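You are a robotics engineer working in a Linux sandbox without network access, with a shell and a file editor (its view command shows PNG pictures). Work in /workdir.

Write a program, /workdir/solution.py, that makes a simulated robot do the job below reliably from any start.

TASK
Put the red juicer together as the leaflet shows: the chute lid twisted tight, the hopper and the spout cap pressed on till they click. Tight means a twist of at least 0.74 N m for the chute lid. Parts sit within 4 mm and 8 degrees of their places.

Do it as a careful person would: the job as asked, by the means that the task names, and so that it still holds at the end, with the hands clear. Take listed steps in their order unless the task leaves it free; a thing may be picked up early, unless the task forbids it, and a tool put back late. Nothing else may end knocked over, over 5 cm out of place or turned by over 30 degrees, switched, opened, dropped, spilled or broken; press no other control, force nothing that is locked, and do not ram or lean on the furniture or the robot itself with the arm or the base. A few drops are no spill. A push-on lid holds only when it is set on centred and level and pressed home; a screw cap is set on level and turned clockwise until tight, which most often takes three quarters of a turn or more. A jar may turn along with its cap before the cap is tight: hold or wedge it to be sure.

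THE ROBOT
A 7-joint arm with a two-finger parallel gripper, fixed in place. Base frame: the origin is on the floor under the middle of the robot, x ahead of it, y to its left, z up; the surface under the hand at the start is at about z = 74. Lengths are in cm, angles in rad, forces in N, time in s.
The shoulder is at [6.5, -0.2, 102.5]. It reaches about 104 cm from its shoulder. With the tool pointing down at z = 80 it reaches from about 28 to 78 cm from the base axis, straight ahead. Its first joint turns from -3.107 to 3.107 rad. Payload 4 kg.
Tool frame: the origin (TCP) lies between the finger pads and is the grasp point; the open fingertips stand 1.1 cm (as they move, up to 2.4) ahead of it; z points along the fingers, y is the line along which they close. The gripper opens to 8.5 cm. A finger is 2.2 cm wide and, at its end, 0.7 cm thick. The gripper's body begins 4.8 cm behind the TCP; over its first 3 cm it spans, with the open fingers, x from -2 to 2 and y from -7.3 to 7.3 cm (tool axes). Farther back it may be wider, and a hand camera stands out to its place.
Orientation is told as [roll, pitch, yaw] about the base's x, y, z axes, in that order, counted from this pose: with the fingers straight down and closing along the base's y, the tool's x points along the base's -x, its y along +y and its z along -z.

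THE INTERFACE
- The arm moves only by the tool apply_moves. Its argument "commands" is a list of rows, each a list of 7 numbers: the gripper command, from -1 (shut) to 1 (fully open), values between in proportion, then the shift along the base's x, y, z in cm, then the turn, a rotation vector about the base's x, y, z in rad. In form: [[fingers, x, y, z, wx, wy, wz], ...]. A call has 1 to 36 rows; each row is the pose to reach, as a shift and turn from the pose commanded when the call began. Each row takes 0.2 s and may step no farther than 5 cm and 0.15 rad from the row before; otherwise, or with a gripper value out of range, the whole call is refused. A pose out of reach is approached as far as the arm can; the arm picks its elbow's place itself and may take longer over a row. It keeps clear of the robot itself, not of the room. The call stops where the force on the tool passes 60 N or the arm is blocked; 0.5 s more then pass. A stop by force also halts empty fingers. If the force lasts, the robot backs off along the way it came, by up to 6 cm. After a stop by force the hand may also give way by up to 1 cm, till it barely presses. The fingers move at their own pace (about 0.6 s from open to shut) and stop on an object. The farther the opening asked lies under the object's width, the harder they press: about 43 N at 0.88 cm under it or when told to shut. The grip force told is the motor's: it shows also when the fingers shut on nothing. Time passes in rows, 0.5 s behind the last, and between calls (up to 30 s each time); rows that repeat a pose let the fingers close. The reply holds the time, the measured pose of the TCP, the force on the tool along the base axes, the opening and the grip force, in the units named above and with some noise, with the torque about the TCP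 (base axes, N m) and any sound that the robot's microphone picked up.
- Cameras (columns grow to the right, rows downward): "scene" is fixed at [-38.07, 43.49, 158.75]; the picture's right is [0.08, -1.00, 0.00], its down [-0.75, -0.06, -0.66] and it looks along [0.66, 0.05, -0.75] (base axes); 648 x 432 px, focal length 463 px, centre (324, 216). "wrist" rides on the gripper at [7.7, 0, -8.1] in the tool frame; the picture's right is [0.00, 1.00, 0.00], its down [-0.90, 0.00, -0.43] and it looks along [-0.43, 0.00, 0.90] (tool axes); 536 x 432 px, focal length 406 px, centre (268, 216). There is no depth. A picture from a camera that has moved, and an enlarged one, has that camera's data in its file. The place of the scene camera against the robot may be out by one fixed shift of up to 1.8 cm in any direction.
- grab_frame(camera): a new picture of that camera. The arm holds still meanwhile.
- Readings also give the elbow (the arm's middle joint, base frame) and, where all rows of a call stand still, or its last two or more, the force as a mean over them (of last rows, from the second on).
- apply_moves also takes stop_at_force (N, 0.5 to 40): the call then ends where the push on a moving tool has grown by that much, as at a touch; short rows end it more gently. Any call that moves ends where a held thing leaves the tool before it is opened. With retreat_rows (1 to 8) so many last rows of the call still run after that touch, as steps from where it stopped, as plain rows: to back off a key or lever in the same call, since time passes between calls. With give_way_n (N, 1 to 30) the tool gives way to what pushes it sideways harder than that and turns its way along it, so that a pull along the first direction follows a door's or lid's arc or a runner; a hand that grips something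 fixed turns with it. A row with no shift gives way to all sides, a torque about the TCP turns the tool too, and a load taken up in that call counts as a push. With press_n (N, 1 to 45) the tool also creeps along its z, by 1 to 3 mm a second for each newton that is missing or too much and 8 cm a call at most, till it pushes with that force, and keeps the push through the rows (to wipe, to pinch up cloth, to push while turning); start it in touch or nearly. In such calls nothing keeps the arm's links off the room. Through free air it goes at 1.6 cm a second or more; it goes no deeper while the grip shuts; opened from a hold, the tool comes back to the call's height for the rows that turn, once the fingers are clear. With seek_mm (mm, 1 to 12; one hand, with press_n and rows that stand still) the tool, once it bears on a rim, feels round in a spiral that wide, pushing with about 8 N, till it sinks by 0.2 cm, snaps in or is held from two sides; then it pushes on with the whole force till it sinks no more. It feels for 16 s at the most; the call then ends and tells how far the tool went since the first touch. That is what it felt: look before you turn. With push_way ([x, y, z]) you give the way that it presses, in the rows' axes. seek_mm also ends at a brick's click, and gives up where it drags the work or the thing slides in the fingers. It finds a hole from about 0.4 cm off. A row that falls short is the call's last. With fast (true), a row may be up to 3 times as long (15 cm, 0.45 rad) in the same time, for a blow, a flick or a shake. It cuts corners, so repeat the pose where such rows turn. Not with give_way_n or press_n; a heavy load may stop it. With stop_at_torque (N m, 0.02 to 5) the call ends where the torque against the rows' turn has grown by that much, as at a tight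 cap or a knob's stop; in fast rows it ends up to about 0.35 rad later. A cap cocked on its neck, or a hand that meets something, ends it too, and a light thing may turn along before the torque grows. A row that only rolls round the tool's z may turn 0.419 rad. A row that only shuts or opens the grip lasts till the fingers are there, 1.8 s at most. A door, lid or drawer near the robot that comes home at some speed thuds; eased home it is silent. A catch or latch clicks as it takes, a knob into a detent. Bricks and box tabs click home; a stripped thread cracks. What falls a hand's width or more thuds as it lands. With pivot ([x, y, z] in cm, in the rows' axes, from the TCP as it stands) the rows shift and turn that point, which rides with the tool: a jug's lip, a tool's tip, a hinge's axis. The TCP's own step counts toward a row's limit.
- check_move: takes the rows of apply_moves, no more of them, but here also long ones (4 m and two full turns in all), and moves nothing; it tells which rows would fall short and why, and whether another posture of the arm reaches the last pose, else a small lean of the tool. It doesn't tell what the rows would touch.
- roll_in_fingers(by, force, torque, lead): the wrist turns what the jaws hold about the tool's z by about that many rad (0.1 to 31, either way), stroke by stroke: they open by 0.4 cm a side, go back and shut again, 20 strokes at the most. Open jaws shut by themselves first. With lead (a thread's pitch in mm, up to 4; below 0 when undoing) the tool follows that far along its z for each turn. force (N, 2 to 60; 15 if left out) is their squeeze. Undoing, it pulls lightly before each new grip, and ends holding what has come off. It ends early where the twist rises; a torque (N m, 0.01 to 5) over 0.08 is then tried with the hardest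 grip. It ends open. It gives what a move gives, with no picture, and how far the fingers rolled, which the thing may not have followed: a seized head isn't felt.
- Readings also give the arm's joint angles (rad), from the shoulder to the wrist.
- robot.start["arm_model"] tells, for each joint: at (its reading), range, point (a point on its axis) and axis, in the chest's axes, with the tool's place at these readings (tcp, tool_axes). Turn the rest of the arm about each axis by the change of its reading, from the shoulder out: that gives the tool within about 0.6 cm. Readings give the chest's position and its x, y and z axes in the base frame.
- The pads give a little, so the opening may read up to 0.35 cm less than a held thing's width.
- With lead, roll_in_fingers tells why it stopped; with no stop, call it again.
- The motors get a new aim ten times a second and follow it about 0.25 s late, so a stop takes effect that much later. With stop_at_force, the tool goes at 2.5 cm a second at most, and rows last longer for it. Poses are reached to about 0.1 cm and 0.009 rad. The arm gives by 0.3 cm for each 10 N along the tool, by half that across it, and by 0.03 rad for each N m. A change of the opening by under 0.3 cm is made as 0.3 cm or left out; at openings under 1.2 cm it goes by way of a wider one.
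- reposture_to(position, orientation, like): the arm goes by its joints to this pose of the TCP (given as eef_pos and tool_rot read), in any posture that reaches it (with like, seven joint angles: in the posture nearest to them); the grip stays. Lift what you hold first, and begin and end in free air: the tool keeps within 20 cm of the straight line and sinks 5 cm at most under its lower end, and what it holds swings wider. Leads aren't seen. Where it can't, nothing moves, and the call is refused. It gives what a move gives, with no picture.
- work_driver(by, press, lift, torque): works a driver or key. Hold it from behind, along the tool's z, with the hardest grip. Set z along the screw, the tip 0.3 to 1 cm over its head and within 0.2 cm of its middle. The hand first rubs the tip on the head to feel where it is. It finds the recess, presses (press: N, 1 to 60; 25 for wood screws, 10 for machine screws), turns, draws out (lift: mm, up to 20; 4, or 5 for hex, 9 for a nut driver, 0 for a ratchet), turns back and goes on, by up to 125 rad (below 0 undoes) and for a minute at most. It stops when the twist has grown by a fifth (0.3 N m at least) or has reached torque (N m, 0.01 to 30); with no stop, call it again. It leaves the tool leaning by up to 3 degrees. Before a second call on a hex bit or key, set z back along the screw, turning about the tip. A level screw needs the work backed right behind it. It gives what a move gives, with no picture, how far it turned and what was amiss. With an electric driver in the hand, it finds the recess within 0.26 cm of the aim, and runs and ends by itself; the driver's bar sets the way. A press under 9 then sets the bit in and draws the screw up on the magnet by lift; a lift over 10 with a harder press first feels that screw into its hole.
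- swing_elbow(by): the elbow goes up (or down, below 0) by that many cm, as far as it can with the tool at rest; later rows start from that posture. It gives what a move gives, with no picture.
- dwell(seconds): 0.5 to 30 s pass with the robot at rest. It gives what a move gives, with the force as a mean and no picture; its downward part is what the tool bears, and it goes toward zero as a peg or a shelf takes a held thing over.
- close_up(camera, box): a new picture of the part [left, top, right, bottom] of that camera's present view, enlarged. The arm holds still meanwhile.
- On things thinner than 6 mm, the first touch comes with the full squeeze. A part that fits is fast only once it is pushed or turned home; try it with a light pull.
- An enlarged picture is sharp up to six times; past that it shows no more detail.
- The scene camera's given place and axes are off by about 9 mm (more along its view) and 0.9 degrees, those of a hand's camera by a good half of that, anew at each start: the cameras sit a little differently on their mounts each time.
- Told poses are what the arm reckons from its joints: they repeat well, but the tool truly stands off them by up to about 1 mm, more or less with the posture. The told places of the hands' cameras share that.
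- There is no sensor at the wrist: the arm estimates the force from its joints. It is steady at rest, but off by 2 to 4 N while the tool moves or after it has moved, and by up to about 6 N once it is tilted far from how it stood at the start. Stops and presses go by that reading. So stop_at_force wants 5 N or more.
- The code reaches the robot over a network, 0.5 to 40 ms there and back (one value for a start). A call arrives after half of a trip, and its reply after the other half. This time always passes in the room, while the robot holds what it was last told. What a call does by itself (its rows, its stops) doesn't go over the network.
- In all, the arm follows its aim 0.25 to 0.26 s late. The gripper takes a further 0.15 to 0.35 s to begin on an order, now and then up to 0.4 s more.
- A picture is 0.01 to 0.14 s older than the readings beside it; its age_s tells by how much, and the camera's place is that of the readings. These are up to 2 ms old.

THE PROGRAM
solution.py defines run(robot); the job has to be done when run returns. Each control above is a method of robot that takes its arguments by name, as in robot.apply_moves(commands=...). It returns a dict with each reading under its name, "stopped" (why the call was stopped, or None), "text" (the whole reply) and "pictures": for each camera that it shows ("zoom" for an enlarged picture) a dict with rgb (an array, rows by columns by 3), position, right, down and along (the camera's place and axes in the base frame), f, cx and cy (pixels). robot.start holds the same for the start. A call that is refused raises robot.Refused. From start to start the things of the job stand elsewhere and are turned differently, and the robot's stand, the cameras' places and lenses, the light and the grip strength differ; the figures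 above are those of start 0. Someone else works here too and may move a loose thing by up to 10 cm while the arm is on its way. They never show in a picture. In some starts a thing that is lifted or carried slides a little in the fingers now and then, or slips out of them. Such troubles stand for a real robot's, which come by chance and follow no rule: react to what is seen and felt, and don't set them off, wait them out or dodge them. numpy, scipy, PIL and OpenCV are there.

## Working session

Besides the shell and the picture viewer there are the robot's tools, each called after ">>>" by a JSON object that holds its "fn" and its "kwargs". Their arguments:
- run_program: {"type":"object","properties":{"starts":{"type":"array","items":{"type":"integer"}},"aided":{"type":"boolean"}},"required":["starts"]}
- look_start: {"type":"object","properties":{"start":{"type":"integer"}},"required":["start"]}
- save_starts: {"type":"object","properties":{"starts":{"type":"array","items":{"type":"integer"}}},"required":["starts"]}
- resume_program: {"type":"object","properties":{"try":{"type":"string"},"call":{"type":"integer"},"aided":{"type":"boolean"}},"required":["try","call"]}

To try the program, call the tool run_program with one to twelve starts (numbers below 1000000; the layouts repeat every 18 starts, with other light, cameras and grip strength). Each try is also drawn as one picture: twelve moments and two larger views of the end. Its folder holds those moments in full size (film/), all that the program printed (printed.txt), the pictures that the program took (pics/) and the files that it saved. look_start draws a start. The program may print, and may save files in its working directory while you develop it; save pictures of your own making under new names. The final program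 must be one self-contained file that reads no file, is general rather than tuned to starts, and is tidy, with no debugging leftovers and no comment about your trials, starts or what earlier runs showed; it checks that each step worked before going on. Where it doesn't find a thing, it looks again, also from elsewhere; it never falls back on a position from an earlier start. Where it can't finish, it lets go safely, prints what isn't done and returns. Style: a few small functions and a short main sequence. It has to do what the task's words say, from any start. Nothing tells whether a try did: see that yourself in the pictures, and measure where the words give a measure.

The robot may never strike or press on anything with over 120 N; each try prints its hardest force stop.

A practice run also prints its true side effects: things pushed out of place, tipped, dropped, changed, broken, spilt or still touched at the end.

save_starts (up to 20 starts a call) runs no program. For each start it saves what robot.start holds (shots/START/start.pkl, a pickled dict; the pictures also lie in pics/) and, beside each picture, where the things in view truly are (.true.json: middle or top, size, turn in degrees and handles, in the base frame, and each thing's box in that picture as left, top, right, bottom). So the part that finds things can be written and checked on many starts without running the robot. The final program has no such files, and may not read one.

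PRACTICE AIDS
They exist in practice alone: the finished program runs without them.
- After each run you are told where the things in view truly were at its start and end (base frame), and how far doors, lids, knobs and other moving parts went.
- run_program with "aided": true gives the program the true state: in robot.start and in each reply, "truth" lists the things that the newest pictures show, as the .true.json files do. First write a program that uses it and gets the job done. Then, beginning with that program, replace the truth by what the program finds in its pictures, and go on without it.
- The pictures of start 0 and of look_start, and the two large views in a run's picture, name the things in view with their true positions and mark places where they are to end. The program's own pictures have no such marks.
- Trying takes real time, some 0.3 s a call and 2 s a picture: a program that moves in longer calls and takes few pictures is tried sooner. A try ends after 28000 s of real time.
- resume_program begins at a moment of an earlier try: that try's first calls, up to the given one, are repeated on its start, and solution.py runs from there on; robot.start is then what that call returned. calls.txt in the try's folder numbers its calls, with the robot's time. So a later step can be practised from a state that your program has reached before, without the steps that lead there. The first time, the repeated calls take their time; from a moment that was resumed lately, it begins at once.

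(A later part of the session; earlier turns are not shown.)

>>> {"fn": "run_program", "kwargs": {"starts": [1,3,5,6,8,10,11,14,15], "aided": true}}

```text
start 1: the program ran to its end; ended at 489 s after 296 calls; force stops 0; side effects: none; picture: runs/043_start1/film.png
truly, at the start (base frame, cm): motor base middle [26.4, 46.9, 82.2], turned -46.0 degrees; juice beaker middle [29.3, 65.8, 78.8], turned 81.0 degrees; pulp beaker middle [43.7, 59.2, 78.8], turned 58.0 degrees; froth sieve middle [48.9, 37.0, 75.5], turned -53.0 degrees; shaft seal middle [48.5, 10.8, 74.7], turned -133.0 degrees; juicing bowl middle [0.0, 75.2, 77.6], turned 46.0 degrees; wiper cage middle [4.0, 58.1, 76.5], turned 38.0 degrees; cone strainer middle [16.4, 71.8, 76.8], turned -16.0 degrees; screw auger middle [59.4, 45.7, 78.4], turned 117.0 degrees; food pusher middle [44.8, 16.0, 79.6], turned -129.0 degrees; spout cap middle [8.5, 50.0, 75.0], turned 54.0 degrees; chute lid middle [55.1, 23.5, 79.6], turned 43.0 degrees; feed hopper middle [40.4, 27.5, 76.2], turned 42.0 degrees
truly, at the end (base frame, cm): motor base middle [26.4, 46.9, 82.2], turned -46.0 degrees; juice beaker middle [18.2, 55.4, 79.4], turned 16.0 degrees; pulp beaker middle [34.6, 38.4, 79.4], turned 102.0 degrees; froth sieve middle [18.3, 55.4, 84.1], turned -43.0 degrees; juicing bowl middle [26.3, 46.8, 90.1], turned -47.0 degrees; wiper cage middle [26.2, 46.8, 90.1], turned -51.0 degrees; cone strainer middle [25.8, 46.7, 90.6], turned -42.0 degrees; screw auger middle [24.6, 46.8, 93.8], turned 97.0 degrees; food pusher middle [44.8, 16.0, 79.6], turned -129.0 degrees; spout cap middle [19.3, 54.5, 90.6], turned 42.0 degrees; chute lid middle [55.1, 23.5, 79.6], turned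 43.0 degrees; feed hopper middle [40.4, 27.5, 76.2], turned 42.0 degrees
truly, parts that move: green tray right inner wall turns from 90 (shut) to 0 (open) degrees: -0 at the start, -0 to -0 on the way, -0 at the end; green tray right wall top turns from 90 (shut) to 0 (open) degrees: -0 at the start, -0 to -0 on the way, -0 at the end; green tray right outer wall turns from 90 (shut) to 0 (open) degrees: 0 at the start, 0 to 0 on the way, 0 at the end
   DROP wiper cage off 2.5
Trying again: dropped for the test.
   FOUND wiper cage False [-0.4 -0.2  3.3] tilt 43 43 miss [ 0.05  0.02 -0.05] y
   DROP cone strainer off 2.5
Trying again: dropped for the test.
   FOUND cone strainer True [ 0.1 -0.3  0. ] tilt 0 0 miss [ 0.11  0.04 -0.  ] y
   DROP screw auger off 3.6
Trying again: dropped for the test.
   LOST screw auger [-1.2 -1.3  1.4] tilt 77
Trying again: the screw auger is nowhere to be seen.
Trying again: enough.
Trying again: enough.
Trying again: enough.
Stopped: the screw auger could not be fitted. Not done: screw auger, chute lid, feed hopper, food pusher.

start 3: the program ran to its end; ended at 774 s after 492 calls; force stops 0; side effects: none; picture: runs/043_start3/film.png
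truly, at the start (base frame, cm): motor base middle [26.0, 46.9, 82.2], turned -45.0 degrees; juice beaker middle [29.1, 68.6, 78.8], turned -54.0 degrees; pulp beaker middle [46.1, 48.7, 78.8], turned 178.0 degrees; froth sieve middle [36.4, 57.4, 75.5], turned 78.0 degrees; shaft seal middle [48.9, 10.3, 74.7], turned -76.0 degrees; juicing bowl middle [1.3, 76.2, 77.6], turned 45.0 degrees; wiper cage middle [6.2, 61.0, 76.5], turned -45.0 degrees; cone strainer middle [14.9, 70.6, 76.8], turned -32.0 degrees; screw auger middle [60.7, 40.8, 78.4], turned 139.0 degrees; food pusher middle [45.4, 17.8, 79.6], turned -6.0 degrees; spout cap middle [11.9, 46.7, 75.0], turned -30.0 degrees; chute lid middle [55.7, 24.4, 79.6], turned 47.0 degrees; feed hopper middle [39.2, 27.6, 76.2], turned 49.0 degrees
truly, at the end (base frame, cm): motor base middle [26.0, 46.9, 82.2], turned -45.0 degrees; juice beaker middle [17.6, 55.3, 79.4], turned -120.0 degrees; pulp beaker middle [34.3, 38.5, 79.4], turned 178.0 degrees; froth sieve middle [17.7, 55.2, 84.1], turned 107.0 degrees; juicing bowl middle [25.8, 46.8, 90.1], turned -45.0 degrees; food pusher middle [24.6, 49.2, 107.9], turned 21.0 degrees; spout cap middle [18.6, 54.3, 90.6], turned -90.0 degrees; chute lid middle [25.9, 47.0, 98.1], turned -40.0 degrees; feed hopper middle [25.9, 47.0, 104.7], turned -154.0 degrees
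truly, parts that move: green tray right inner wall turns from 90 (shut) to 0 (open) degrees: -0 at the start, -0 to -0 on the way, -0 at the end; green tray right wall top turns from 90 (shut) to 0 (open) degrees: -0 at the start, -0 to -0 on the way, -0 at the end; green tray right outer wall turns from 90 (shut) to 0 (open) degrees: 0 at the start, 0 to 0 on the way, 0 at the end
Trying again: the screw auger is not where it should be.
   FOUND screw auger False [ 29.5  27.6 -14. ] tilt 0 0 miss [0.04 0.01 0.  ] yaw 
   DROP chute lid off 3.6
Trying again: dropped for the test.
   FOUND chute lid False [ 4.4  0.2 -0.6] tilt 28 28 miss [ 0.1  -0.06  0.03] y
   DROP feed hopper off 1.7
Trying again: dropped for the test.
   FOUND feed hopper False [ 42.2  32.9 -28.9] tilt 0 0 miss [-0.02 -0.03  0.  ] y
   DROP food pusher off 1.0
Trying again: dropped for the test.
   LOST food pusher [-2.5  0.6  4.8] tilt 39
Trying again: there is no free way.
Trying again: enough.
Trying again: enough.
Trying again: enough.
Stopped: the food pusher could not be fitted. Not done: food pusher.

start 5: the program ran to its end; ended at 526 s after 271 calls; force stops 0; side effects: mini sieve on the floor; mini bowl on the floor; picture: runs/043_start5/film.png
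truly, at the start (base frame, cm): motor base middle [36.6, 36.3, 82.2], turned -45.0 degrees; juice beaker middle [37.9, 53.6, 78.8], turned -133.0 degrees; pulp beaker middle [64.0, 38.4, 78.8], turned 43.0 degrees; froth sieve middle [58.1, 25.3, 75.5], turned -40.0 degrees; shaft seal middle [61.5, 1.0, 74.7], turned 99.0 degrees; juicing bowl middle [12.0, 64.4, 77.6], turned 45.0 degrees; wiper cage middle [16.7, 49.8, 76.5], turned -47.0 degrees; cone strainer middle [31.5, 63.5, 76.8], turned 20.0 degrees; screw auger middle [48.1, 47.5, 78.4], turned -32.0 degrees; food pusher middle [63.0, 10.9, 79.6], turned -78.0 degrees; spout cap middle [24.1, 34.9, 75.0], turned 26.0 degrees; chute lid middle [79.7, 32.0, 79.6], turned 89.0 degrees; feed hopper middle [48.6, 16.1, 76.2], turned 43.0 degrees
truly, at the end (base frame, cm): motor base middle [36.6, 36.3, 82.2], turned -45.0 degrees; juice beaker middle [22.5, 32.3, 77.7], turned 107.0 degrees; pulp beaker middle [45.0, 28.0, 79.4], turned 92.0 degrees; shaft seal middle [36.6, 36.3, 87.2], turned 96.0 degrees; wiper cage middle [16.7, 49.8, 76.5], turned -47.0 degrees; cone strainer middle [31.5, 63.5, 76.8], turned 20.0 degrees; screw auger middle [48.1, 47.5, 78.4], turned -32.0 degrees; food pusher middle [63.0, 10.9, 79.6], turned -78.0 degrees; spout cap middle [27.8, 39.0, 75.0], turned -4.0 degrees; chute lid middle [79.7, 32.0, 79.6], turned 89.0 degrees; feed hopper middle [48.6, 16.1, 76.2], turned 43.0 degrees
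truly, parts that move: green tray right inner wall turns from 90 (shut) to 0 (open) degrees: -0 at the start, -0 to -0 on the way, -0 at the end; green tray right wall top turns from 90 (shut) to 0 (open) degrees: -0 at the start, -0 to -0 on the way, -0 at the end; green tray right outer wall turns from 90 (shut) to 0 (open) degrees: 0 at the start, 0 to 0 on the way, 0 at the end; green tray right front ear turns from 90 (shut) to 0 (open) degrees: -0 at the start, -0 to -0 on the way, -0 at the end
   DROP shaft seal off 3.1
Trying again: dropped for the test.
   FOUND shaft seal False [ 3.  -0.8  0. ] tilt 0 2 miss [0.08 0.22 0.06] yaw 
Trying again: the fingers met something at the shaft seal.
   FOUND shaft seal False [ 3.  -0.8  0. ] tilt 0 1 miss [0.08 0.21 0.02] yaw 
   DROP juicing bowl off 3.6
Trying again: dropped for the test.
   MOVED spout cap [24.1, 34.9, 75.0] -> [27.8, 39.0, 75.0] -4.0 0 at juicing bowl 186
   LOST juicing bowl [-17.4 -27.1 -86.5] tilt 0
Trying again: the juicing bowl is nowhere to be seen.
Trying again: enough.
Trying again: enough.
Trying again: enough.
Stopped: the juicing bowl could not be fitted. Not done: juicing bowl, spout cap, wiper cage, cone strainer, screw auger, chute lid, feed hopper, food pusher.

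start 6: the program ran to its end; ended at 651 s after 402 calls; force stops 0; side effects: none; picture: runs/043_start6/film.png
truly, at the start (base frame, cm): motor base middle [36.6, 36.3, 82.2], turned -45.0 degrees; juice beaker middle [41.5, 56.1, 78.8], turned 58.0 degrees; pulp beaker middle [54.7, 47.5, 78.8], turned 86.0 degrees; froth sieve middle [72.0, 39.1, 75.5], turned -148.0 degrees; shaft seal middle [64.9, 2.3, 74.7], turned 131.0 degrees; juicing bowl middle [9.7, 63.8, 77.6], turned 42.0 degrees; wiper cage middle [16.3, 49.4, 76.5], turned 134.0 degrees; cone strainer middle [25.9, 58.7, 76.8], turned -114.0 degrees; screw auger middle [80.8, 26.5, 78.4], turned 96.0 degrees; food pusher middle [58.4, 6.6, 79.6], turned -123.0 degrees; spout cap middle [46.6, 42.4, 75.0], turned 130.0 degrees; chute lid middle [69.3, 14.6, 79.6], turned 38.0 degrees; feed hopper middle [50.2, 13.3, 76.2], turned -55.0 degrees
truly, at the end (base frame, cm): motor base middle [36.6, 36.3, 82.2], turned -45.0 degrees; juice beaker middle [28.3, 44.6, 79.4], turned 65.0 degrees; pulp beaker middle [45.0, 27.9, 79.4], turned 87.0 degrees; froth sieve middle [28.2, 44.6, 84.1], turned -171.0 degrees; shaft seal middle [36.6, 36.3, 87.2], turned 132.0 degrees; juicing bowl middle [36.5, 36.2, 90.1], turned -46.0 degrees; wiper cage middle [36.6, 36.6, 90.1], turned 146.0 degrees; cone strainer middle [36.2, 38.0, 93.8], turned -129.0 degrees; screw auger middle [80.8, 26.5, 78.4], turned 96.0 degrees; food pusher middle [58.4, 6.6, 79.6], turned -123.0 degrees; spout cap middle [29.4, 43.9, 90.6], turned 94.0 degrees; chute lid middle [69.3, 14.6, 79.6], turned 38.0 degrees; feed hopper middle [50.2, 13.3, 76.2], turned -55.0 degrees
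truly, parts that move: green tray right inner wall turns from 90 (shut) to 0 (open) degrees: -0 at the start, -0 to -0 on the way, -0 at the end; green tray right back ear turns from 90 (shut) to 0 (open) degrees: 0 at the start, 0 to 0 on the way, 0 at the end; green tray right wall top turns from 90 (shut) to 0 (open) degrees: -0 at the start, -0 to -0 on the way, -0 at the end; green tray right outer wall turns from 90 (shut) to 0 (open) degrees: 0 at the start, 0 to 0 on the way, 0 at the end; green tray right front ear turns from 90 (shut) to 0 (open) degrees: -0 at the start, -0 to -0 on the way, -0 at the end
   DROP wiper cage off 2.6
Trying again: dropped for the test.
   FOUND wiper cage False [-0.5 -0.   3.6] tilt 42 42 miss [ 0.11 -0.03 -0.1 ] y
   DROP cone strainer off 4.3
Trying again: dropped for the test.
   FOUND cone strainer False [-1.5  0.7  3.5] tilt 55 55 miss [ 0.07 -0.06 -0.12] y
Trying again: the arm does not get there.
   FOUND cone strainer False [-1.6  0.7  3.4] tilt 53 53 miss [ 0.12 -0.08 -0.11] y
Trying again: the cone strainer does not go into its seat.
Trying again: enough.
Trying again: enough.
Stopped: the cone strainer could not be fitted. Not done: cone strainer, screw auger, chute lid, feed hopper, food pusher.

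start 8: the program ran to its end; ended at 805 s after 381 calls; force stops 0; side effects: none; picture: runs/043_start8/film.png
truly, at the start (base frame, cm): motor base middle [38.7, 39.2, 82.2], turned -45.0 degrees; juice beaker middle [47.3, 58.4, 78.8], turned 41.0 degrees; pulp beaker middle [60.4, 49.6, 78.8], turned -64.0 degrees; froth sieve middle [64.5, 29.5, 75.5], turned 7.0 degrees; shaft seal middle [67.7, 5.7, 74.7], turned -97.0 degrees; juicing bowl middle [14.4, 67.5, 77.6], turned 40.0 degrees; wiper cage middle [24.5, 57.9, 76.5], turned -45.0 degrees; cone strainer middle [37.3, 68.6, 76.8], turned -21.0 degrees; screw auger middle [75.7, 42.0, 78.4], turned 15.0 degrees; food pusher middle [61.9, 12.7, 79.6], turned -34.0 degrees; spout cap middle [38.5, 24.7, 75.0], turned -170.0 degrees; chute lid middle [74.7, 15.7, 79.6], turned -46.0 degrees; feed hopper middle [53.0, 19.9, 76.2], turned 45.0 degrees
truly, at the end (base frame, cm): motor base middle [38.7, 39.2, 82.2], turned -45.0 degrees; juice beaker middle [30.2, 47.5, 79.4], turned 8.0 degrees; pulp beaker middle [47.3, 30.9, 79.4], turned 7.0 degrees; froth sieve middle [30.3, 47.6, 84.1], turned 5.0 degrees; juicing bowl middle [38.6, 39.0, 90.1], turned -47.0 degrees; wiper cage middle [39.0, 39.2, 90.1], turned -47.0 degrees; cone strainer middle [38.9, 39.2, 90.4], turned -21.0 degrees; screw auger middle [38.0, 39.2, 94.0], turned 29.0 degrees; food pusher middle [61.9, 12.7, 79.6], turned -34.0 degrees; spout cap middle [31.6, 46.7, 90.6], turned 167.0 degrees; chute lid middle [74.7, 15.7, 79.6], turned -46.0 degrees; feed hopper middle [22.0, 74.1, 76.2], turned 60.0 degrees
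truly, parts that move: green tray right inner wall turns from 90 (shut) to 0 (open) degrees: -0 at the start, -0 to -0 on the way, -0 at the end; green tray right wall top turns from 90 (shut) to 0 (open) degrees: -0 at the start, -0 to -0 on the way, -0 at the end; green tray right front ear turns from 90 (shut) to 0 (open) degrees: -0 at the start, -0 to -0 on the way, -0 at the end; green tray right outer wall turns from 90 (shut) to 0 (open) degrees: 0 at the start, 0 to 0 on the way, 0 at the end
   DROP screw auger off 2.3
Trying again: dropped for the test.
   FOUND screw auger False [-0.7 -0.7  1.5] tilt 79 78 miss [ 0.03 -0.07  0.02] y
   ASIDE screw auger [42.  39.4] -> [42.  39.4] miss [ 0.03 -0.07  0.02] yaw 0 tilt 79
   DROP feed hopper off 1.3
Trying again: the feed hopper is not where it should be.
   FOUND screw auger False [-0.7 -0.7  1.5] tilt 79 78 miss [ 0.   -0.07  0.01] y
   ASIDE screw auger [42.  39.4] -> [42.  39.4] miss [ 0.   -0.07  0.01] yaw 0 tilt 79
   ASIDE feed hopper [22.8 72.8] -> [22.1 74. ] miss [ 0.07 -0.06  0.  ] yaw 0 tilt 0
Trying again: the fingers met something at the screw auger.
Trying again: enough.
Trying again: enough.
Stopped: the screw auger could not be fitted. Not done: screw auger, chute lid, feed hopper, food pusher.

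start 10: the program ran to its end; ended at 947 s after 524 calls; force stops 0; side effects: none; picture: runs/043_start10/film.png
truly, at the start (base frame, cm): motor base middle [40.1, 32.7, 82.2], turned -45.0 degrees; juice beaker middle [43.0, 50.6, 78.8], turned -48.0 degrees; pulp beaker middle [52.0, 39.3, 78.8], turned 50.0 degrees; froth sieve middle [78.1, 22.8, 75.5], turned -13.0 degrees; shaft seal middle [66.5, -1.1, 74.7], turned -52.0 degrees; juicing bowl middle [22.1, 68.8, 77.6], turned -136.0 degrees; wiper cage middle [19.2, 44.9, 76.5], turned -43.0 degrees; cone strainer middle [32.7, 58.0, 76.8], turned -43.0 degrees; screw auger middle [66.3, 41.8, 78.4], turned 128.0 degrees; food pusher middle [59.6, 3.6, 79.6], turned -121.0 degrees; spout cap middle [25.7, 32.9, 75.0], turned -88.0 degrees; chute lid middle [70.3, 9.7, 79.6], turned 39.0 degrees; feed hopper middle [54.5, 14.9, 76.2], turned 44.0 degrees
truly, at the end (base frame, cm): motor base middle [40.1, 32.7, 82.2], turned -45.0 degrees; juice beaker middle [31.8, 41.1, 79.4], turned -50.0 degrees; pulp beaker middle [48.4, 24.3, 79.4], turned 27.0 degrees; froth sieve middle [31.7, 41.1, 84.1], turned -19.0 degrees; juicing bowl middle [40.0, 32.7, 90.1], turned -44.0 degrees; food pusher middle [40.1, 32.7, 102.7], turned -8.0 degrees; spout cap middle [32.6, 40.1, 90.6], turned -59.0 degrees; chute lid middle [40.1, 32.8, 98.1], turned -58.0 degrees; feed hopper middle [40.1, 32.8, 104.7], turned 43.0 degrees
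truly, parts that move: green tray right inner wall turns from 90 (shut) to 0 (open) degrees: -0 at the start, -0 to -0 on the way, -0 at the end; green tray right wall top turns from 90 (shut) to 0 (open) degrees: -0 at the start, -0 to -0 on the way, -0 at the end; green tray right outer wall turns from 90 (shut) to 0 (open) degrees: 0 at the start, 0 to 0 on the way, 0 at the end; green tray right front ear turns from 90 (shut) to 0 (open) degrees: -0 at the start, -0 to -0 on the way, -0 at the end; green tray right back ear turns from 90 (shut) to 0 (open) degrees: 0 at the start, 0 to 0 on the way, 0 at the end
Trying again: the pulp beaker is not where it should be.
   FOUND pulp beaker False [ 0.5 14.1 -0.5] tilt 0 0 miss [-0.02 -0.02 -0.05] y
   DROP cone strainer off 1.9
Trying again: dropped for the test.
   FOUND cone strainer False [-0.7  0.5  0.3] tilt 1 1 miss [0.   0.04 0.01] yaw 
   ASIDE cone strainer [40.1 33.5] -> [40.1 33.5] miss [0.   0.04 0.01] yaw 0 tilt 1
   DROP feed hopper off 2.8
Trying again: the feed hopper is not where it should be.
   FOUND cone strainer True [-0.7  0.5  0.3] tilt 1 0 miss [-0.13 -0.22 -0.3 ] y
   DROP screw auger off 1.4
Trying again: dropped for the test.
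   FOUND screw auger True [-0.  0.  0.] tilt 0 0 miss [-0.01 -0.06  0.  ] y
   DROP chute lid off 4.1
Trying again: dropped for the test.
   FOUND chute lid False [ 4.4  1.  -0.6] tilt 28 27 miss [ 0.   -0.08 -0.  ] y
   DROP food pusher off 2.3
Trying again: dropped for the test.
   FOUND food pusher False [1.  2.4 4.8] tilt 41 41 miss [ 0.01 -0.05  0.01] y
The juicer is put together.

start 11: the program ran to its end; ended at 1028 s after 500 calls; force stops 0; side effects: none; picture: runs/043_start11/film.png
truly, at the start (base frame, cm): motor base middle [33.0, 46.9, 82.2], turned -45.0 degrees; juice beaker middle [35.5, 68.2, 78.8], turned 136.0 degrees; pulp beaker middle [45.0, 58.4, 78.8], turned 164.0 degrees; froth sieve middle [56.9, 45.7, 75.5], turned -123.0 degrees; shaft seal middle [53.3, 37.4, 74.7], turned 55.0 degrees; juicing bowl middle [12.2, 80.5, 77.6], turned 46.0 degrees; wiper cage middle [12.0, 60.3, 76.5], turned -39.0 degrees; cone strainer middle [21.7, 69.2, 76.8], turned -42.0 degrees; screw auger middle [78.8, 48.9, 78.4], turned 5.0 degrees; food pusher middle [61.4, 19.6, 79.6], turned -49.0 degrees; spout cap middle [20.8, 45.5, 75.0], turned 65.0 degrees; chute lid middle [69.2, 32.7, 79.6], turned -69.0 degrees; feed hopper middle [48.3, 24.4, 76.2], turned 47.0 degrees
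truly, at the end (base frame, cm): motor base middle [33.0, 46.9, 82.2], turned -45.0 degrees; juice beaker middle [24.6, 55.2, 79.4], turned 84.0 degrees; pulp beaker middle [41.5, 38.6, 79.4], turned -152.0 degrees; froth sieve middle [24.6, 55.3, 84.1], turned -118.0 degrees; juicing bowl middle [33.0, 46.8, 90.1], turned -47.0 degrees; wiper cage middle [32.9, 47.0, 90.1], turned -51.0 degrees; cone strainer middle [32.9, 46.9, 90.4], turned -66.0 degrees; screw auger middle [33.1, 46.9, 92.4], turned -24.0 degrees; food pusher middle [61.4, 19.6, 79.6], turned -49.0 degrees; spout cap middle [26.0, 54.5, 90.6], turned 3.0 degrees; chute lid middle [40.5, 60.2, 78.5], turned 113.0 degrees; feed hopper middle [73.7, 47.3, 76.2], turned 26.0 degrees
truly, parts that move: green tray right inner wall turns from 90 (shut) to 0 (open) degrees: -0 at the start, -0 to -0 on the way, -0 at the end; green tray right wall top turns from 90 (shut) to 0 (open) degrees: -0 at the start, -0 to -0 on the way, -0 at the end; green tray right outer wall turns from 90 (shut) to 0 (open) degrees: 0 at the start, 0 to 0 on the way, 0 at the end; green tray right back ear turns from 90 (shut) to 0 (open) degrees: 0 at the start, 0 to 0 on the way, 0 at the end; green tray right front ear turns from 90 (shut) to 0 (open) degrees: -0 at the start, -0 to -0 on the way, -0 at the end
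   DROP wiper cage off 1.8
Trying again: dropped for the test.
   FOUND wiper cage False [-0.4 -0.1  3.3] tilt 44 44 miss [ 0.05 -0.03  0.01] y
   DROP cone strainer off 3.6
Trying again: dropped for the test.
   FOUND cone strainer False [-1.3  0.9  3.4] tilt 53 52 miss [ 0.   -0.06 -0.01] y
   DROP screw auger off 1.7
Trying again: dropped for the test.
   FOUND screw auger False [-1.4 -1.3  1.4] tilt 77 78 miss [ 0.07 -0.    0.02] y
   DROP chute lid off 1.2
Trying again: dropped for the test.
   FOUND chute lid False [ -4.1  14.6 -19.9] tilt 110 110 miss [-0.06  0.07  0.06] y
   ASIDE chute lid [35.2 59.5] -> [35.2 59.5] miss [-0.06  0.07  0.06] yaw 0 tilt 110
Trying again: the feed hopper is not where it should be.
   FOUND chute lid False [ -4.1  14.6 -19.9] tilt 110 110 miss [-0.02 -0.03  0.06] y
   ASIDE chute lid [35.3 59.2] -> [35.3 59.2] miss [-0.02 -0.03  0.06] yaw 0 tilt 110
   DROP feed hopper off 3.9
Trying again: the feed hopper is not where it should be.
Trying again: enough.
Trying again: enough.
Stopped: the chute lid could not be fitted. Not done: chute lid, feed hopper, food pusher.

start 14: the program ran to its end; ended at 640 s after 337 calls; force stops 0; side effects: none; picture: runs/043_start14/film.png
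truly, at the start (base frame, cm): motor base middle [45.8, 20.4, 82.2], turned -92.0 degrees; juice beaker middle [63.9, 21.7, 78.8], turned 89.0 degrees; pulp beaker middle [56.8, -3.6, 78.8], turned -156.0 degrees; froth sieve middle [82.2, 2.8, 75.5], turned -166.0 degrees; shaft seal middle [74.6, -6.0, 74.7], turned 121.0 degrees; juicing bowl middle [47.3, 60.2, 77.6], turned 9.0 degrees; wiper cage middle [41.0, 44.3, 76.5], turned -88.0 degrees; cone strainer middle [61.6, 43.5, 76.8], turned -110.0 degrees; screw auger middle [67.7, 9.1, 78.4], turned 83.0 degrees; food pusher middle [42.6, -16.8, 79.6], turned -87.0 degrees; spout cap middle [34.8, 21.4, 75.0], turned -16.0 degrees; chute lid middle [54.8, -18.5, 79.6], turned 11.0 degrees; feed hopper middle [39.9, -2.7, 76.2], turned -3.0 degrees
truly, at the end (base frame, cm): motor base middle [45.8, 20.4, 82.2], turned -92.0 degrees; juice beaker middle [46.3, 32.2, 79.4], turned 91.0 degrees; pulp beaker middle [45.4, 8.7, 79.4], turned -152.0 degrees; froth sieve middle [46.2, 32.2, 84.1], turned -126.0 degrees; juicing bowl middle [45.6, 20.5, 90.1], turned -92.0 degrees; wiper cage middle [45.9, 20.3, 90.1], turned -92.0 degrees; cone strainer middle [45.7, 20.5, 90.4], turned -109.0 degrees; screw auger middle [45.9, 20.4, 92.4], turned 84.0 degrees; food pusher middle [42.6, -16.8, 79.6], turned -87.0 degrees; spout cap middle [46.1, 30.9, 90.6], turned -64.0 degrees; chute lid middle [86.3, 18.3, 78.7], turned -59.0 degrees; feed hopper middle [39.9, -2.7, 76.2], turned -3.0 degrees
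truly, parts that move: green tray right inner wall turns from 90 (shut) to 0 (open) degrees: -0 at the start, -0 to -0 on the way, -0 at the end; green tray right wall top turns from 90 (shut) to 0 (open) degrees: -0 at the start, -0 to -0 on the way, -0 at the end; green tray right outer wall turns from 90 (shut) to 0 (open) degrees: 0 at the start, 0 to 0 on the way, 0 at the end; green tray right back ear turns from 90 (shut) to 0 (open) degrees: 0 at the start, 0 to 0 on the way, 0 at the end; green tray right front ear turns from 90 (shut) to 0 (open) degrees: -0 at the start, -0 to -0 on the way, -0 at the end
   DROP chute lid off 1.2
Trying again: dropped for the test.
   LOST chute lid [  0.4  40.5 -19.7] tilt 112
Trying again: the chute lid is nowhere to be seen.
Trying again: enough.
Trying again: enough.
Trying again: enough.
Stopped: the chute lid could not be fitted. Not done: chute lid, feed hopper, food pusher.

start 15: the program ran to its end; ended at 558 s after 269 calls; force stops 0; side effects: mini sieve on the floor; mini bowl on the floor; mini sieve is still touched; picture: runs/043_start15/film.png
truly, at the start (base frame, cm): motor base middle [23.9, 38.3, 82.2], turned -45.0 degrees; juice beaker middle [38.8, 54.5, 78.8], turned 87.0 degrees; pulp beaker middle [42.5, 39.0, 78.8], turned -33.0 degrees; froth sieve middle [55.4, 50.5, 75.5], turned -63.0 degrees; shaft seal middle [53.7, 7.1, 74.7], turned -61.0 degrees; juicing bowl middle [1.5, 68.7, 77.6], turned 48.0 degrees; wiper cage middle [7.3, 54.8, 76.5], turned -48.0 degrees; cone strainer middle [18.4, 66.1, 76.8], turned -34.0 degrees; screw auger middle [65.3, 40.4, 78.4], turned 100.0 degrees; food pusher middle [50.2, 29.2, 79.6], turned -107.0 degrees; spout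 cap middle [25.2, 58.6, 75.0], turned 76.0 degrees; chute lid middle [57.3, 18.0, 79.6], turned 48.0 degrees; feed hopper middle [39.4, 19.4, 76.2], turned 52.0 degrees
truly, at the end (base frame, cm): motor base middle [23.9, 38.3, 82.2], turned -45.0 degrees; juice beaker middle [5.9, 44.5, 77.8], turned 127.0 degrees; pulp beaker middle [32.2, 30.0, 79.4], turned -39.0 degrees; froth sieve middle [-14.4, 10.7, 8.0], turned 115.0 degrees; shaft seal middle [23.9, 38.3, 87.2], turned -68.0 degrees; juicing bowl middle [-33.1, 13.6, 3.6], turned -74.0 degrees; wiper cage middle [7.3, 55.2, 76.5], turned -47.0 degrees; cone strainer middle [18.4, 66.1, 76.8], turned -34.0 degrees; screw auger middle [65.3, 40.4, 78.4], turned 100.0 degrees; food pusher middle [50.2, 29.2, 79.6], turned -107.0 degrees; spout cap middle [25.2, 58.6, 75.0], turned 76.0 degrees; chute lid middle [57.3, 18.0, 79.6], turned 48.0 degrees; feed hopper middle [39.4, 19.4, 76.2], turned 52.0 degrees
truly, parts that move: green tray right inner wall turns from 90 (shut) to 0 (open) degrees: -0 at the start, -0 to -0 on the way, -0 at the end; green tray right wall top turns from 90 (shut) to 0 (open) degrees: -0 at the start, -0 to -0 on the way, -0 at the end; green tray right front ear turns from 90 (shut) to 0 (open) degrees: -0 at the start, -0 to -0 on the way, -0 at the end; green tray right back ear turns from 90 (shut) to 0 (open) degrees: 0 at the start, 0 to 0 on the way, 0 at the end
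   DROP shaft seal off 3.9
Trying again: dropped for the test.
   FOUND shaft seal False [3.8 0.1 0.3] tilt 14 14 miss [-0.07 -0.02 -0.01] y
   DROP juicing bowl off 3.1
Trying again: dropped for the test.
   LOST juicing bowl [-22.7 -57.8 -86.5] tilt 0
Trying again: the juicing bowl is nowhere to be seen.
Trying again: enough.
Trying again: enough.
Trying again: enough.
Stopped: the juicing bowl could not be fitted. Not done: juicing bowl, spout cap, wiper cage, cone strainer, screw auger, chute lid, feed hopper, food pusher.
```

```bash
cd /workdir && ls && cat build.sh && wc -l src/*.py 2>/dev/null; ls src old
```

```text
__pycache__
askew.py
ba.py
build.sh
cal.pkl
cal0.npy
cal1.py
cov.pkl
data.py
exp.py
geo.pkl
geo.py
lab.py
lib0.py
mc1.txt
meas.py
old
ortho.py
ov.py
ov2.py
ov3.py
ov4.py
p1.txt
p2.txt
pics
rel.py
rep.py
runs
rz.pkl
rz.py
rz2.py
rz3.py
rz4.py
selfcal.pkl
shots
solution.py
src
start0
sub.py
t1.py
t10.pkl
t10.py
t11.py
t12.py
t13.pkl
t13.py
t14.py
t15.py
t16.py
t17.pkl
t17.py
t18.py
t19.pkl
t19.py
t2.pkl
t2.py
t20.py
t21.py
t22.py
t23.py
t24.py
t25.py
t26.py
t27.py
t28.pkl
t28.py
t29.py
t2b.py
t3.py
t30.pkl
t30.py
t31.py
t32.py
t33.py
t4.py
t5.pkl
t5.py
t6.py
t7.pkl
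t7.py
t8.py
t9.py
t_bare.py
t_cov.py
t_cov2.py
t_mc.py
t_mc2.py
t_mc3.py
t_plan.py
t_plan0.py
t_top.py
tools.py
v.png
v.py
v2.py
v3.py
yz.py
cd /workdir/src && cat a_model.py d_shapes.py b_plan.py c_arm.py d_sight.py d_fit.py d_find.py e_eye.py f_job.py "$@" > ../solution.py
  130 src/a_model.py
  189 src/b_plan.py
  102 src/c_arm.py
  137 src/d_find.py
   80 src/d_fit.py
   69 src/d_shapes.py
  168 src/d_sight.py
   72 src/dbg.py
   43 src/drop.py
   42 src/e_eye.py
   44 src/e_stub.py
  388 src/f_job.py
   35 src/late.py
   24 src/liddrop.py
   27 src/skip.py
   29 src/tight.py
   29 src/tip.py
   21 src/y.py
 1629 total
old:
solution_031.py
solution_042.py
src1
src_042
src_ctx3
src_ctx4
src_ctx5
src_ctx6
src_ctx7
src_ctx8

src:
a_model.py
b_plan.py
c_arm.py
d_find.py
d_fit.py
d_shapes.py
d_sight.py
dbg.py
drop.py
e_eye.py
e_stub.py
f_job.py
late.py
liddrop.py
skip.py
tight.py
tip.py
y.py
```

```bash
cd /workdir && (cat src/f_job.py 2>/dev/null || cat f_job.py)
```

```text
# ---------------------------------------------------------------- the job

CLOSE_VIEWS = ((-10, 30), (10, 30), (0, 24, 2, 0), (0, 21, 0, 0.1), (0, 24, -2, 0))  # beside it, distance, turn, pitch
ROUND_THE_BASE = ((31, 0), (31, 22), (0, 20), (-31, 20), (-31, 0), (0, 0))
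IN_BETWEEN = ((-18, -8), (-40, 8), (-16, 12), (16, 32), (33, 10), (16, -6))
ALONG_THE_FRONT = ((38, -12), (20, -12), (0, 10), (-20, -12), (-42, -10))


class Job:
    """Knows where everything stands and does the steps of the leaflet."""

    def __init__(self, robot):
        self.arm = Arm(robot)
        self.eye = Eye(self.arm)
        self.at, self.fitted, self.walls = {}, [], np.zeros((0, 4))
        self.grip, self.doubted, self.stands = None, [], []

    def posts(self, but=None):
        """What is in the way of the hand or of that part; for a toppled one, which has to swing up, the table too."""
        posts = [post for name, pose in self.at.items() if name != but for post in posts_of(name, pose)]
        if but and is_toppled(self.at[but]):
            posts.append((0, 0, 999, TABLE))
        return np.reshape(posts, (-1, 4))

    def juicer(self):
        return juicer_with(self.fitted), self.at[BASE]

    def things(self, *but):
        """The shapes and poses of the juicer so far and of the loose parts, by name."""
        loose = {name: (SHAPES[name], pose) for name, pose in self.at.items() if name not in self.fitted}
        return {name: thing for name, thing in (loose | {BASE: self.juicer()}).items() if name not in but}

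    def seat(self, name):
        return self.at[STEPS[name].parent] @ frame(STEPS[name].place)

    def travel(self, goal, name=None):
        """Go to a pose over everything that stands about, empty or with a part in the hand."""
        balls = laden_balls(name, self.grip) if name else hand_balls(self.arm.opening)
        scene = self.arm.hand, goal, balls, self.posts(name), self.walls
        path = route(*scene) or route(*scene, spare=0.0)
        if path is None:
            raise Trouble("there is no free way")
        self.arm.go(path)
        self.arm.raise_elbow()
        self.arm.settle(goal)

    # Looking about.

    def aim_camera(self, target, distance, turn=0.0, pitch=0.445):
        self.arm.opening = 8.5
        yaw = outward(target) + turn
        self.travel(viewpoint(self.eye.mount, target, distance, self.posts(), self.walls, yaw, pitch))

    def view(self, *where):
        self.aim_camera(*where)
        return self.eye.look()

    def views_round(self, spots):
        pictures = []
        for x, y in spots:
            with suppress(Trouble):
                pictures.append(self.view(placed(self.at[BASE], (x, y, 0)), 46))
        return pictures

    def find_base(self):
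        """Look down at the largest red thing in the scene camera's picture; failing that, all along the table."""
        spots = [np.array([55 * np.cos(bearing), 55 * np.sin(bearing), TABLE]) for bearing in (0.8, 0.3, 1.3, -0.2)]
        scene = Picture(self.arm.robot.grab_frame(camera="scene")["pictures"]["scene"], np.eye(4))
        spots = largest_red_thing(scene) + spots
        self.arm.unfold(spots[0])
        for spot in spots:
            base = find_juicer([], [self.view(spot, 46)])
            if base is not None:
                return base
        raise Trouble("the motor base is nowhere to be seen")

    def get_bearings(self):
        """Find the base, learn from views of it how the camera truly sits on the wrist, and find the parts."""
        for _ in range(3):
            try:
                self.at[BASE] = base = self.find_base()
                pictures = [self.view(placed(base, (x, 0, 13)), *how) for x, *how in CLOSE_VIEWS]
                overview = self.views_round(ROUND_THE_BASE)
                support, correction = calibrate(pictures + overview, base)
                if support < 0.25:
                    raise Trouble("the views of the motor base do not agree")
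                self.eye.correction = correction
                self.walls = table_bounds(overview, base)
                self.take_stock(pictures + overview)
                self.stands = self.posts()[:, :2]
                return
            except Trouble as trouble:
                print(f"Trying again: {trouble}.")
        raise Trouble("the motor base could not be made out")

    def take_stock(self, pictures):
        """Note where the juicer and the loose parts stand; if one is in doubt, more views are added to the pictures."""
        loose = [name for name in STEPS if name not in self.fitted]
        for more in ((), IN_BETWEEN, ALONG_THE_FRONT):
            pictures += self.views_round(more)
            base = find_juicer(self.fitted, pictures, [self.at[BASE]])
            if base is not None:
                self.at |= {name: base @ np.linalg.inv(self.at[BASE]) @ self.at[name] for name in [BASE] + self.fitted}
                found = find_parts(loose, pictures, self.juicer())
                self.at |= {name: pose for name, (_, pose) in found.items()}
                if len(found) == len(loose) and min(map(first, found.values())) > 0.33:
                    return
        if base is None:
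            raise Trouble("the motor base is nowhere to be seen")

    def check_neighbours(self, name):
        """See in the last picture that the things round a part have not moved; each is doubted once a step."""
        for other, thing in self.things(name, *self.doubted).items():
            if self.eye.has_moved(*thing, self.things(other).values(), by=1.0):
                self.doubted.append(other)
                if other != BASE:
                    del self.at[other]
                raise Trouble(f"the {other} has moved")

    def hover_over(self, name):
        self.aim_camera(self.seat(name)[:3, 3] + POSTS[name][0][2] * UP, 22, 0, 0.2)

    def verify(self, name, in_doubt=False):
        """See, from where the hand is, that a part sits in its seat; and note just how."""
        seat, under = self.seat(name), juicer_with(before(name))
        pose = self.eye.locate(name, seat, 0.5, [(under, self.at[BASE])], in_doubt)
        if apart(pose, seat) > 0.7 or self.eye.has_moved(*self.juicer(), [(SHAPES[name], pose)]):
            raise Trouble(f"the {name} does not sit in its place")
        self.at[name] = pose

    # Taking and setting down.

    def plan(self, name, seat):
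        """The grip, the turn of the part in a seat, and the height from which it goes straight down; or None."""
        posts, grasp = self.posts(name), STEPS[name].grasp
        around = np.hypot(*(posts[:, :2] - seat[:2, 3]).T) < 0.6
        rise = posts[around, 3].max(initial=TABLE) + 1.6 + SAG - seat[2, 3]
        options = grip_options(name, self.at[name], seat, rise, posts, posts[~around], self.walls)
        empty = hand_balls(grasp.width + grasp.play)
        for spare, (grip, place) in product((1.0, 0.3), options):
            take, put = self.at[name] @ grip, place @ grip
            if (route(self.arm.hand, backed(take, 9), empty, self.posts(), self.walls, spare)
                    and route(raised(take, 2), raised(put, rise), laden_balls(name, grip), posts, self.walls, spare)):
                return grip, place, rise
        return None

    def grasp(self, name, grip):
        """Look at the part from behind the grip and again from close by, go in and take hold."""
        arm, grasp, others = self.arm, STEPS[name].grasp, self.things(name).values()
        arm.opening = min(grasp.width + grasp.play, 8.5)
        self.travel(backed(self.at[name] @ grip, 9))
        self.at[name] = self.eye.locate(name, self.at[name], 1.2, others)
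        self.check_neighbours(name)
        near = backed(self.at[name] @ grip, grasp.depth + 0.8)
        arm.go([near], step=2.5)
        arm.settle(near)
        if apart(self.eye.locate(name, self.at[name], 0.3, others), self.at[name]) > 0.4:
            raise Trouble(f"the {name} has moved")
        take = self.at[name] @ grip
        short = np.linalg.norm((arm.hand - take)[:3, 3]) if arm.follow([take], step=0.5, stop_at_force=8) else 0.0
        if short > 0.4 * grasp.depth:
            raise Trouble(f"the fingers met something at the {name}")
        arm.fingers(grasp.squeeze)
        if abs(arm.width - grasp.width) > 0.3:
            raise Trouble(f"the fingers missed the {name}")
        self.grip, arm.held = backed(grip, short), arm.width

    def lower(self, name, goal):
        """Set the part into its seat; where it lands on an edge, feel round for the way in."""
        arm, drop, height = self.arm, STEPS[name].drop, self.arm.hand[2, 3] - goal[2, 3]
        shifts = [(0, 0, 0)] * 2 + [(r * np.cos(a), r * np.sin(a), 0) for r in (0.15, 0.3) for a in TURNS[::6]]
        for shift, force in zip(shifts, [5.5] + [9] * len(shifts)):
            aim = frame(shift) @ goal
            arm.settle(raised(aim, height))
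            if not arm.follow([raised(aim, drop or 0.6)], step=0.4, stop_at_force=force) and not drop:
                arm.follow([raised(aim, -0.8)], step=0.12, stop_at_force=force)
            if arm.hand[2, 3] - goal[2, 3] < drop + STEPS[name].proud + 0.5:
                return
            height = min(height, arm.hand[2, 3] - goal[2, 3] + 1.0)
            arm.go([raised(aim, height)], step=0.5)
        raise Trouble(f"the {name} does not go into its seat")

    def release(self, name):
        arm, grasp = self.arm, STEPS[name].grasp
        arm.held = 0.0
        arm.fingers(grasp.width + min(grasp.play, 1.2))
        clear = raised(arm.hand, grasp.depth + 0.5)
        arm.go([clear, backed(clear, 7)], step=1.5)

    def set_in(self, name):
        """Take one part from the table and put it into its place."""
        grip, seat, rise = self.find_way(name)
        self.grasp(name, grip)
        self.arm.go([raised(self.arm.hand, 2)], step=1.0)
        self.grip = self.eye.grip(name, self.grip)
        self.travel(raised(seat @ self.grip, rise), name)
        self.grip = self.eye.grip(name, self.grip)
        if self.eye.has_moved(*self.juicer(), [(SHAPES[name], self.arm.hand @ np.linalg.inv(self.grip))]):
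            raise Trouble("the motor base has moved")
        if name == "spout cap":
            self.press_cap(seat @ self.grip)
        else:
            self.lower(name, seat @ self.grip)
        self.at[name] = seat
        self.release(name)
        if name == BOWL:
            self.hover_over(name)
        self.verify(name)

    # Making room.

    def is_hemmed_in(self, name, pose):
        """Whether a part is so near the juicer, or lies so, that the hand will not get at it when its turn comes."""
        later, base, grasp = copy(self), self.at[BASE], STEPS[name].grasp
        if apart(pose, base) > 22 and not is_toppled(pose):
            return False
        later.at = self.at | {other: base @ frame(place_on_base(other)) for other in before(name)} | {name: pose}
        plan = later.plan(name, later.seat(name))
        return not plan or clearance(pose @ plan[0], hand_balls(grasp.width + grasp.play), later.posts(name)) < 0.2

    def free_places(self, name):
        """Poses for a part between the places where things stood, the roomiest first; a toppled one is swung round."""
        pose, posts, half = self.at[name], self.posts(name), POSTS[name][-1][2] / 2
        posts, size = posts[posts[:, 3] > TABLE], max(half, *(abs(x) + radius for x, radius, _ in POSTS[name]))
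        spots = np.vstack([np.linspace(*ends, 5) for ends in combinations(self.stands, 2)])
        gaps = (np.linalg.norm(spots[:, None] - posts[:, :2], axis=-1) - posts[:, 2]).min(1) - size
        centred = frame(placed(pose, half * UP) * [-1, -1, 0]) @ pose
        return [frame((*spots[i], 0), yaw=turn) @ centred for i in np.argsort(-gaps)[:12] if gaps[i] > 1.5
                for turn in ((1.3, -1.3) if is_toppled(pose) else (0,))]

    def move_aside(self, name):
        """Carry a part to a free place, if there is a way."""
        plans = (self.plan(name, place) for place in self.free_places(name) if not self.is_hemmed_in(name, place))
        plan = next(filter(None, plans), None)
        if plan:
            try:
                self.grasp(name, plan[0])
                self.arm.go([raised(self.arm.hand, 2)], step=1.0)
                self.at[name] = plan[1]
            finally:
                self.let_go(name)
            self.at[name] = self.eye.locate(name, self.at[name], 0.5, self.things(name).values())

    def make_room(self, name):
        """Before this part is fitted, move those after it out of the way."""
        for other, (_, pose) in self.things(name, BASE).items():
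            if self.is_hemmed_in(other, pose):
                self.move_aside(other)

    def find_way(self, name):
        """The plan to set a part in; till there is one, the part itself or its nearest neighbours are moved."""
        top = self.at[name] @ frame(STEPS[name].grasp.top * UP)
        nearest = sorted(self.things(name, BASE), key=lambda other: apart(self.at[other], top) - POSTS[other][0][1])
        to_move = [name, *nearest[:2], name]
        while not (plan := self.plan(name, self.seat(name))):
            if not to_move:
                raise Trouble(f"there is no way to take the {name}")
            self.move_aside(to_move.pop(0))
        return plan

    # Making fast.

    def press_cap(self, goal):
        """Press the cap home, leaning toward the bowl's middle so that the light bowl does not tip."""
        arm, inward = self.arm, self.at[BOWL][:3, 0]
        arm.go([raised(goal, 1.6)])
        arm.settle(raised(goal, 1.6))
        arm.go([raised(goal, 0.3)], step=0.2)
        rest, start = arm.force, arm.hand[:3, 3]
        for push in np.r_[np.zeros(4), np.arange(1, 19, 0.8)]:
            load, moved = arm.force - rest, arm.hand[:3, 3] - start
            lacking = min(5 + 0.6 * push, 12) + load @ inward
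            lean = np.clip(0.05 * lacking, -0.05, 0.15)
            sink = np.clip(0.05 * (push - load[2]), 0, 0.12) * (lacking < 3)
            arm.send([np.r_[lean * inward - sink * UP, 0, 0, 0]] * 2)
            if arm.clicked:
                return
            if moved[2] < -0.8 or moved @ inward > 0.9:
                break
        raise Trouble("the spout cap did not click")

    def twist_lid(self):
        """Take the chute from straight above and turn it clockwise till the lid is at its stop."""
        arm, name = self.arm, "chute lid"
        for _ in range(3):
            lid = self.at[name]
            self.grasp(name, grip_pose(STEPS[name].grasp, outward(lid[:3, 3]) + 1.2 - heading(lid)))
            arm.held = 0.0
            turn, firm, peak = 0.0, 0.0, 0.0
            while turn < 2.7 and firm < 1.0 and peak < 1.05:
                step = 0.05 if peak > 0.4 else 0.14
                arm.send([[0, 0, -0.15 * step * (peak < 0.6), 0, 0, -step]])
                turn, firm, peak = turn + step, firm + step * (peak > 0.55), max(peak, arm.twist)
            arm.send([[0, 0, 0, 0, 0, share * (0.07 + 0.03 * arm.twist)] for share in (0.5, 1)])
            self.release(name)
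            if peak > 0.8:
                self.verify(name)
                return
        raise Trouble("the chute lid did not get tight")

    def press_hopper(self):
        """Press the hopper home with both fingertips on the ledge round its hole."""
        arm, place = self.arm, self.at["feed hopper"][:3, 3]
        ledge = frame(place) @ grip_pose(Grasp(1.8, 0, 4.7, 0), outward(place))
        arm.opening = 4.7
        self.travel(raised(ledge, 6))
        arm.follow([raised(ledge, -1)], step=0.3, stop_at_force=6)
        for force in (15, 27, 35):
            if not arm.clicked:
                arm.send([np.zeros(6)] * 8, press_n=force, push_way=[0, 0, -1])
        arm.go([raised(ledge, 10)], step=1.5)
        if not arm.clicked:
            raise Trouble("the feed hopper did not click")
        self.verify("feed hopper")

    # A step, with another try after a mishap.

    def let_go(self, name):
        """Put a part that is still held back where it stood, and take the hand clear."""
        arm = self.arm
        if arm.held and not arm.lost_hold():
            home = self.at[name] @ self.grip
            with suppress(Trouble):
                self.travel(raised(home, 2.5), name)
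            if not arm.lost_hold():
                arm.follow([raised(arm.hand, home[2, 3] - 0.5 - arm.hand[2, 3])], step=0.3, stop_at_force=6)
        self.release(name)
        if arm.is_contorted():
            arm.unfold(self.at[BASE][:3, 3])

    def find_again(self, name):
        """Look round anew; returns whether the part is in its seat."""
        pictures = self.views_round(ROUND_THE_BASE)
        self.at.pop(name, None)
        self.take_stock(pictures)
        if name == "spout cap":
            self.hover_over(BOWL)
            self.verify(BOWL)
        if name not in self.at:
            self.hover_over(name)
            with suppress(Trouble):
                self.verify(name, in_doubt=True)
                return name != "spout cap" or self.arm.clicked
            self.at[name] = self.find_fallen(name, pictures)
        return False

    def find_fallen(self, name, pictures):
        """The pose of a part that lies on the table or askew on the juicer."""
        pose, seat = find_toppled(name, pictures, self.things().values()), self.seat(name)
        if pose is None:
            views = [self.view(seat[:3, 3] + 4 * UP, 30, turn, pitch) for turn, pitch in ((0, 0.4), (2, 0.1), (-2, 0.1))]
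            pose = find_askew(name, views, seat, self.juicer())
        if pose is None:
            raise Trouble(f"the {name} is nowhere to be seen")
        return pose

    def fit(self, name):
        """Do one step of the leaflet."""
        self.arm.clicked, self.doubted = False, []
        for attempt in range(5):
            try:
                if not ((attempt or name not in self.at) and self.find_again(name)):
                    if attempt < 3:
                        self.make_room(name)
                    self.set_in(name)
                if name == "chute lid":
                    self.twist_lid()
                if name == "feed hopper":
                    self.press_hopper()
                self.fitted.append(name)
                return
            except Trouble as trouble:
                print(f"Trying again: {trouble}.")
                self.let_go(name)
        raise Trouble(f"the {name} could not be fitted")


def run(robot):
    job = Job(robot)
    try:
        job.get_bearings()
        for name in STEPS:
            job.fit(name)
        print("The juicer is put together.")
    except Trouble as trouble:
        print(f"Stopped: {trouble}. Not done: {', '.join(name for name in STEPS if name not in job.fitted)}.")
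```

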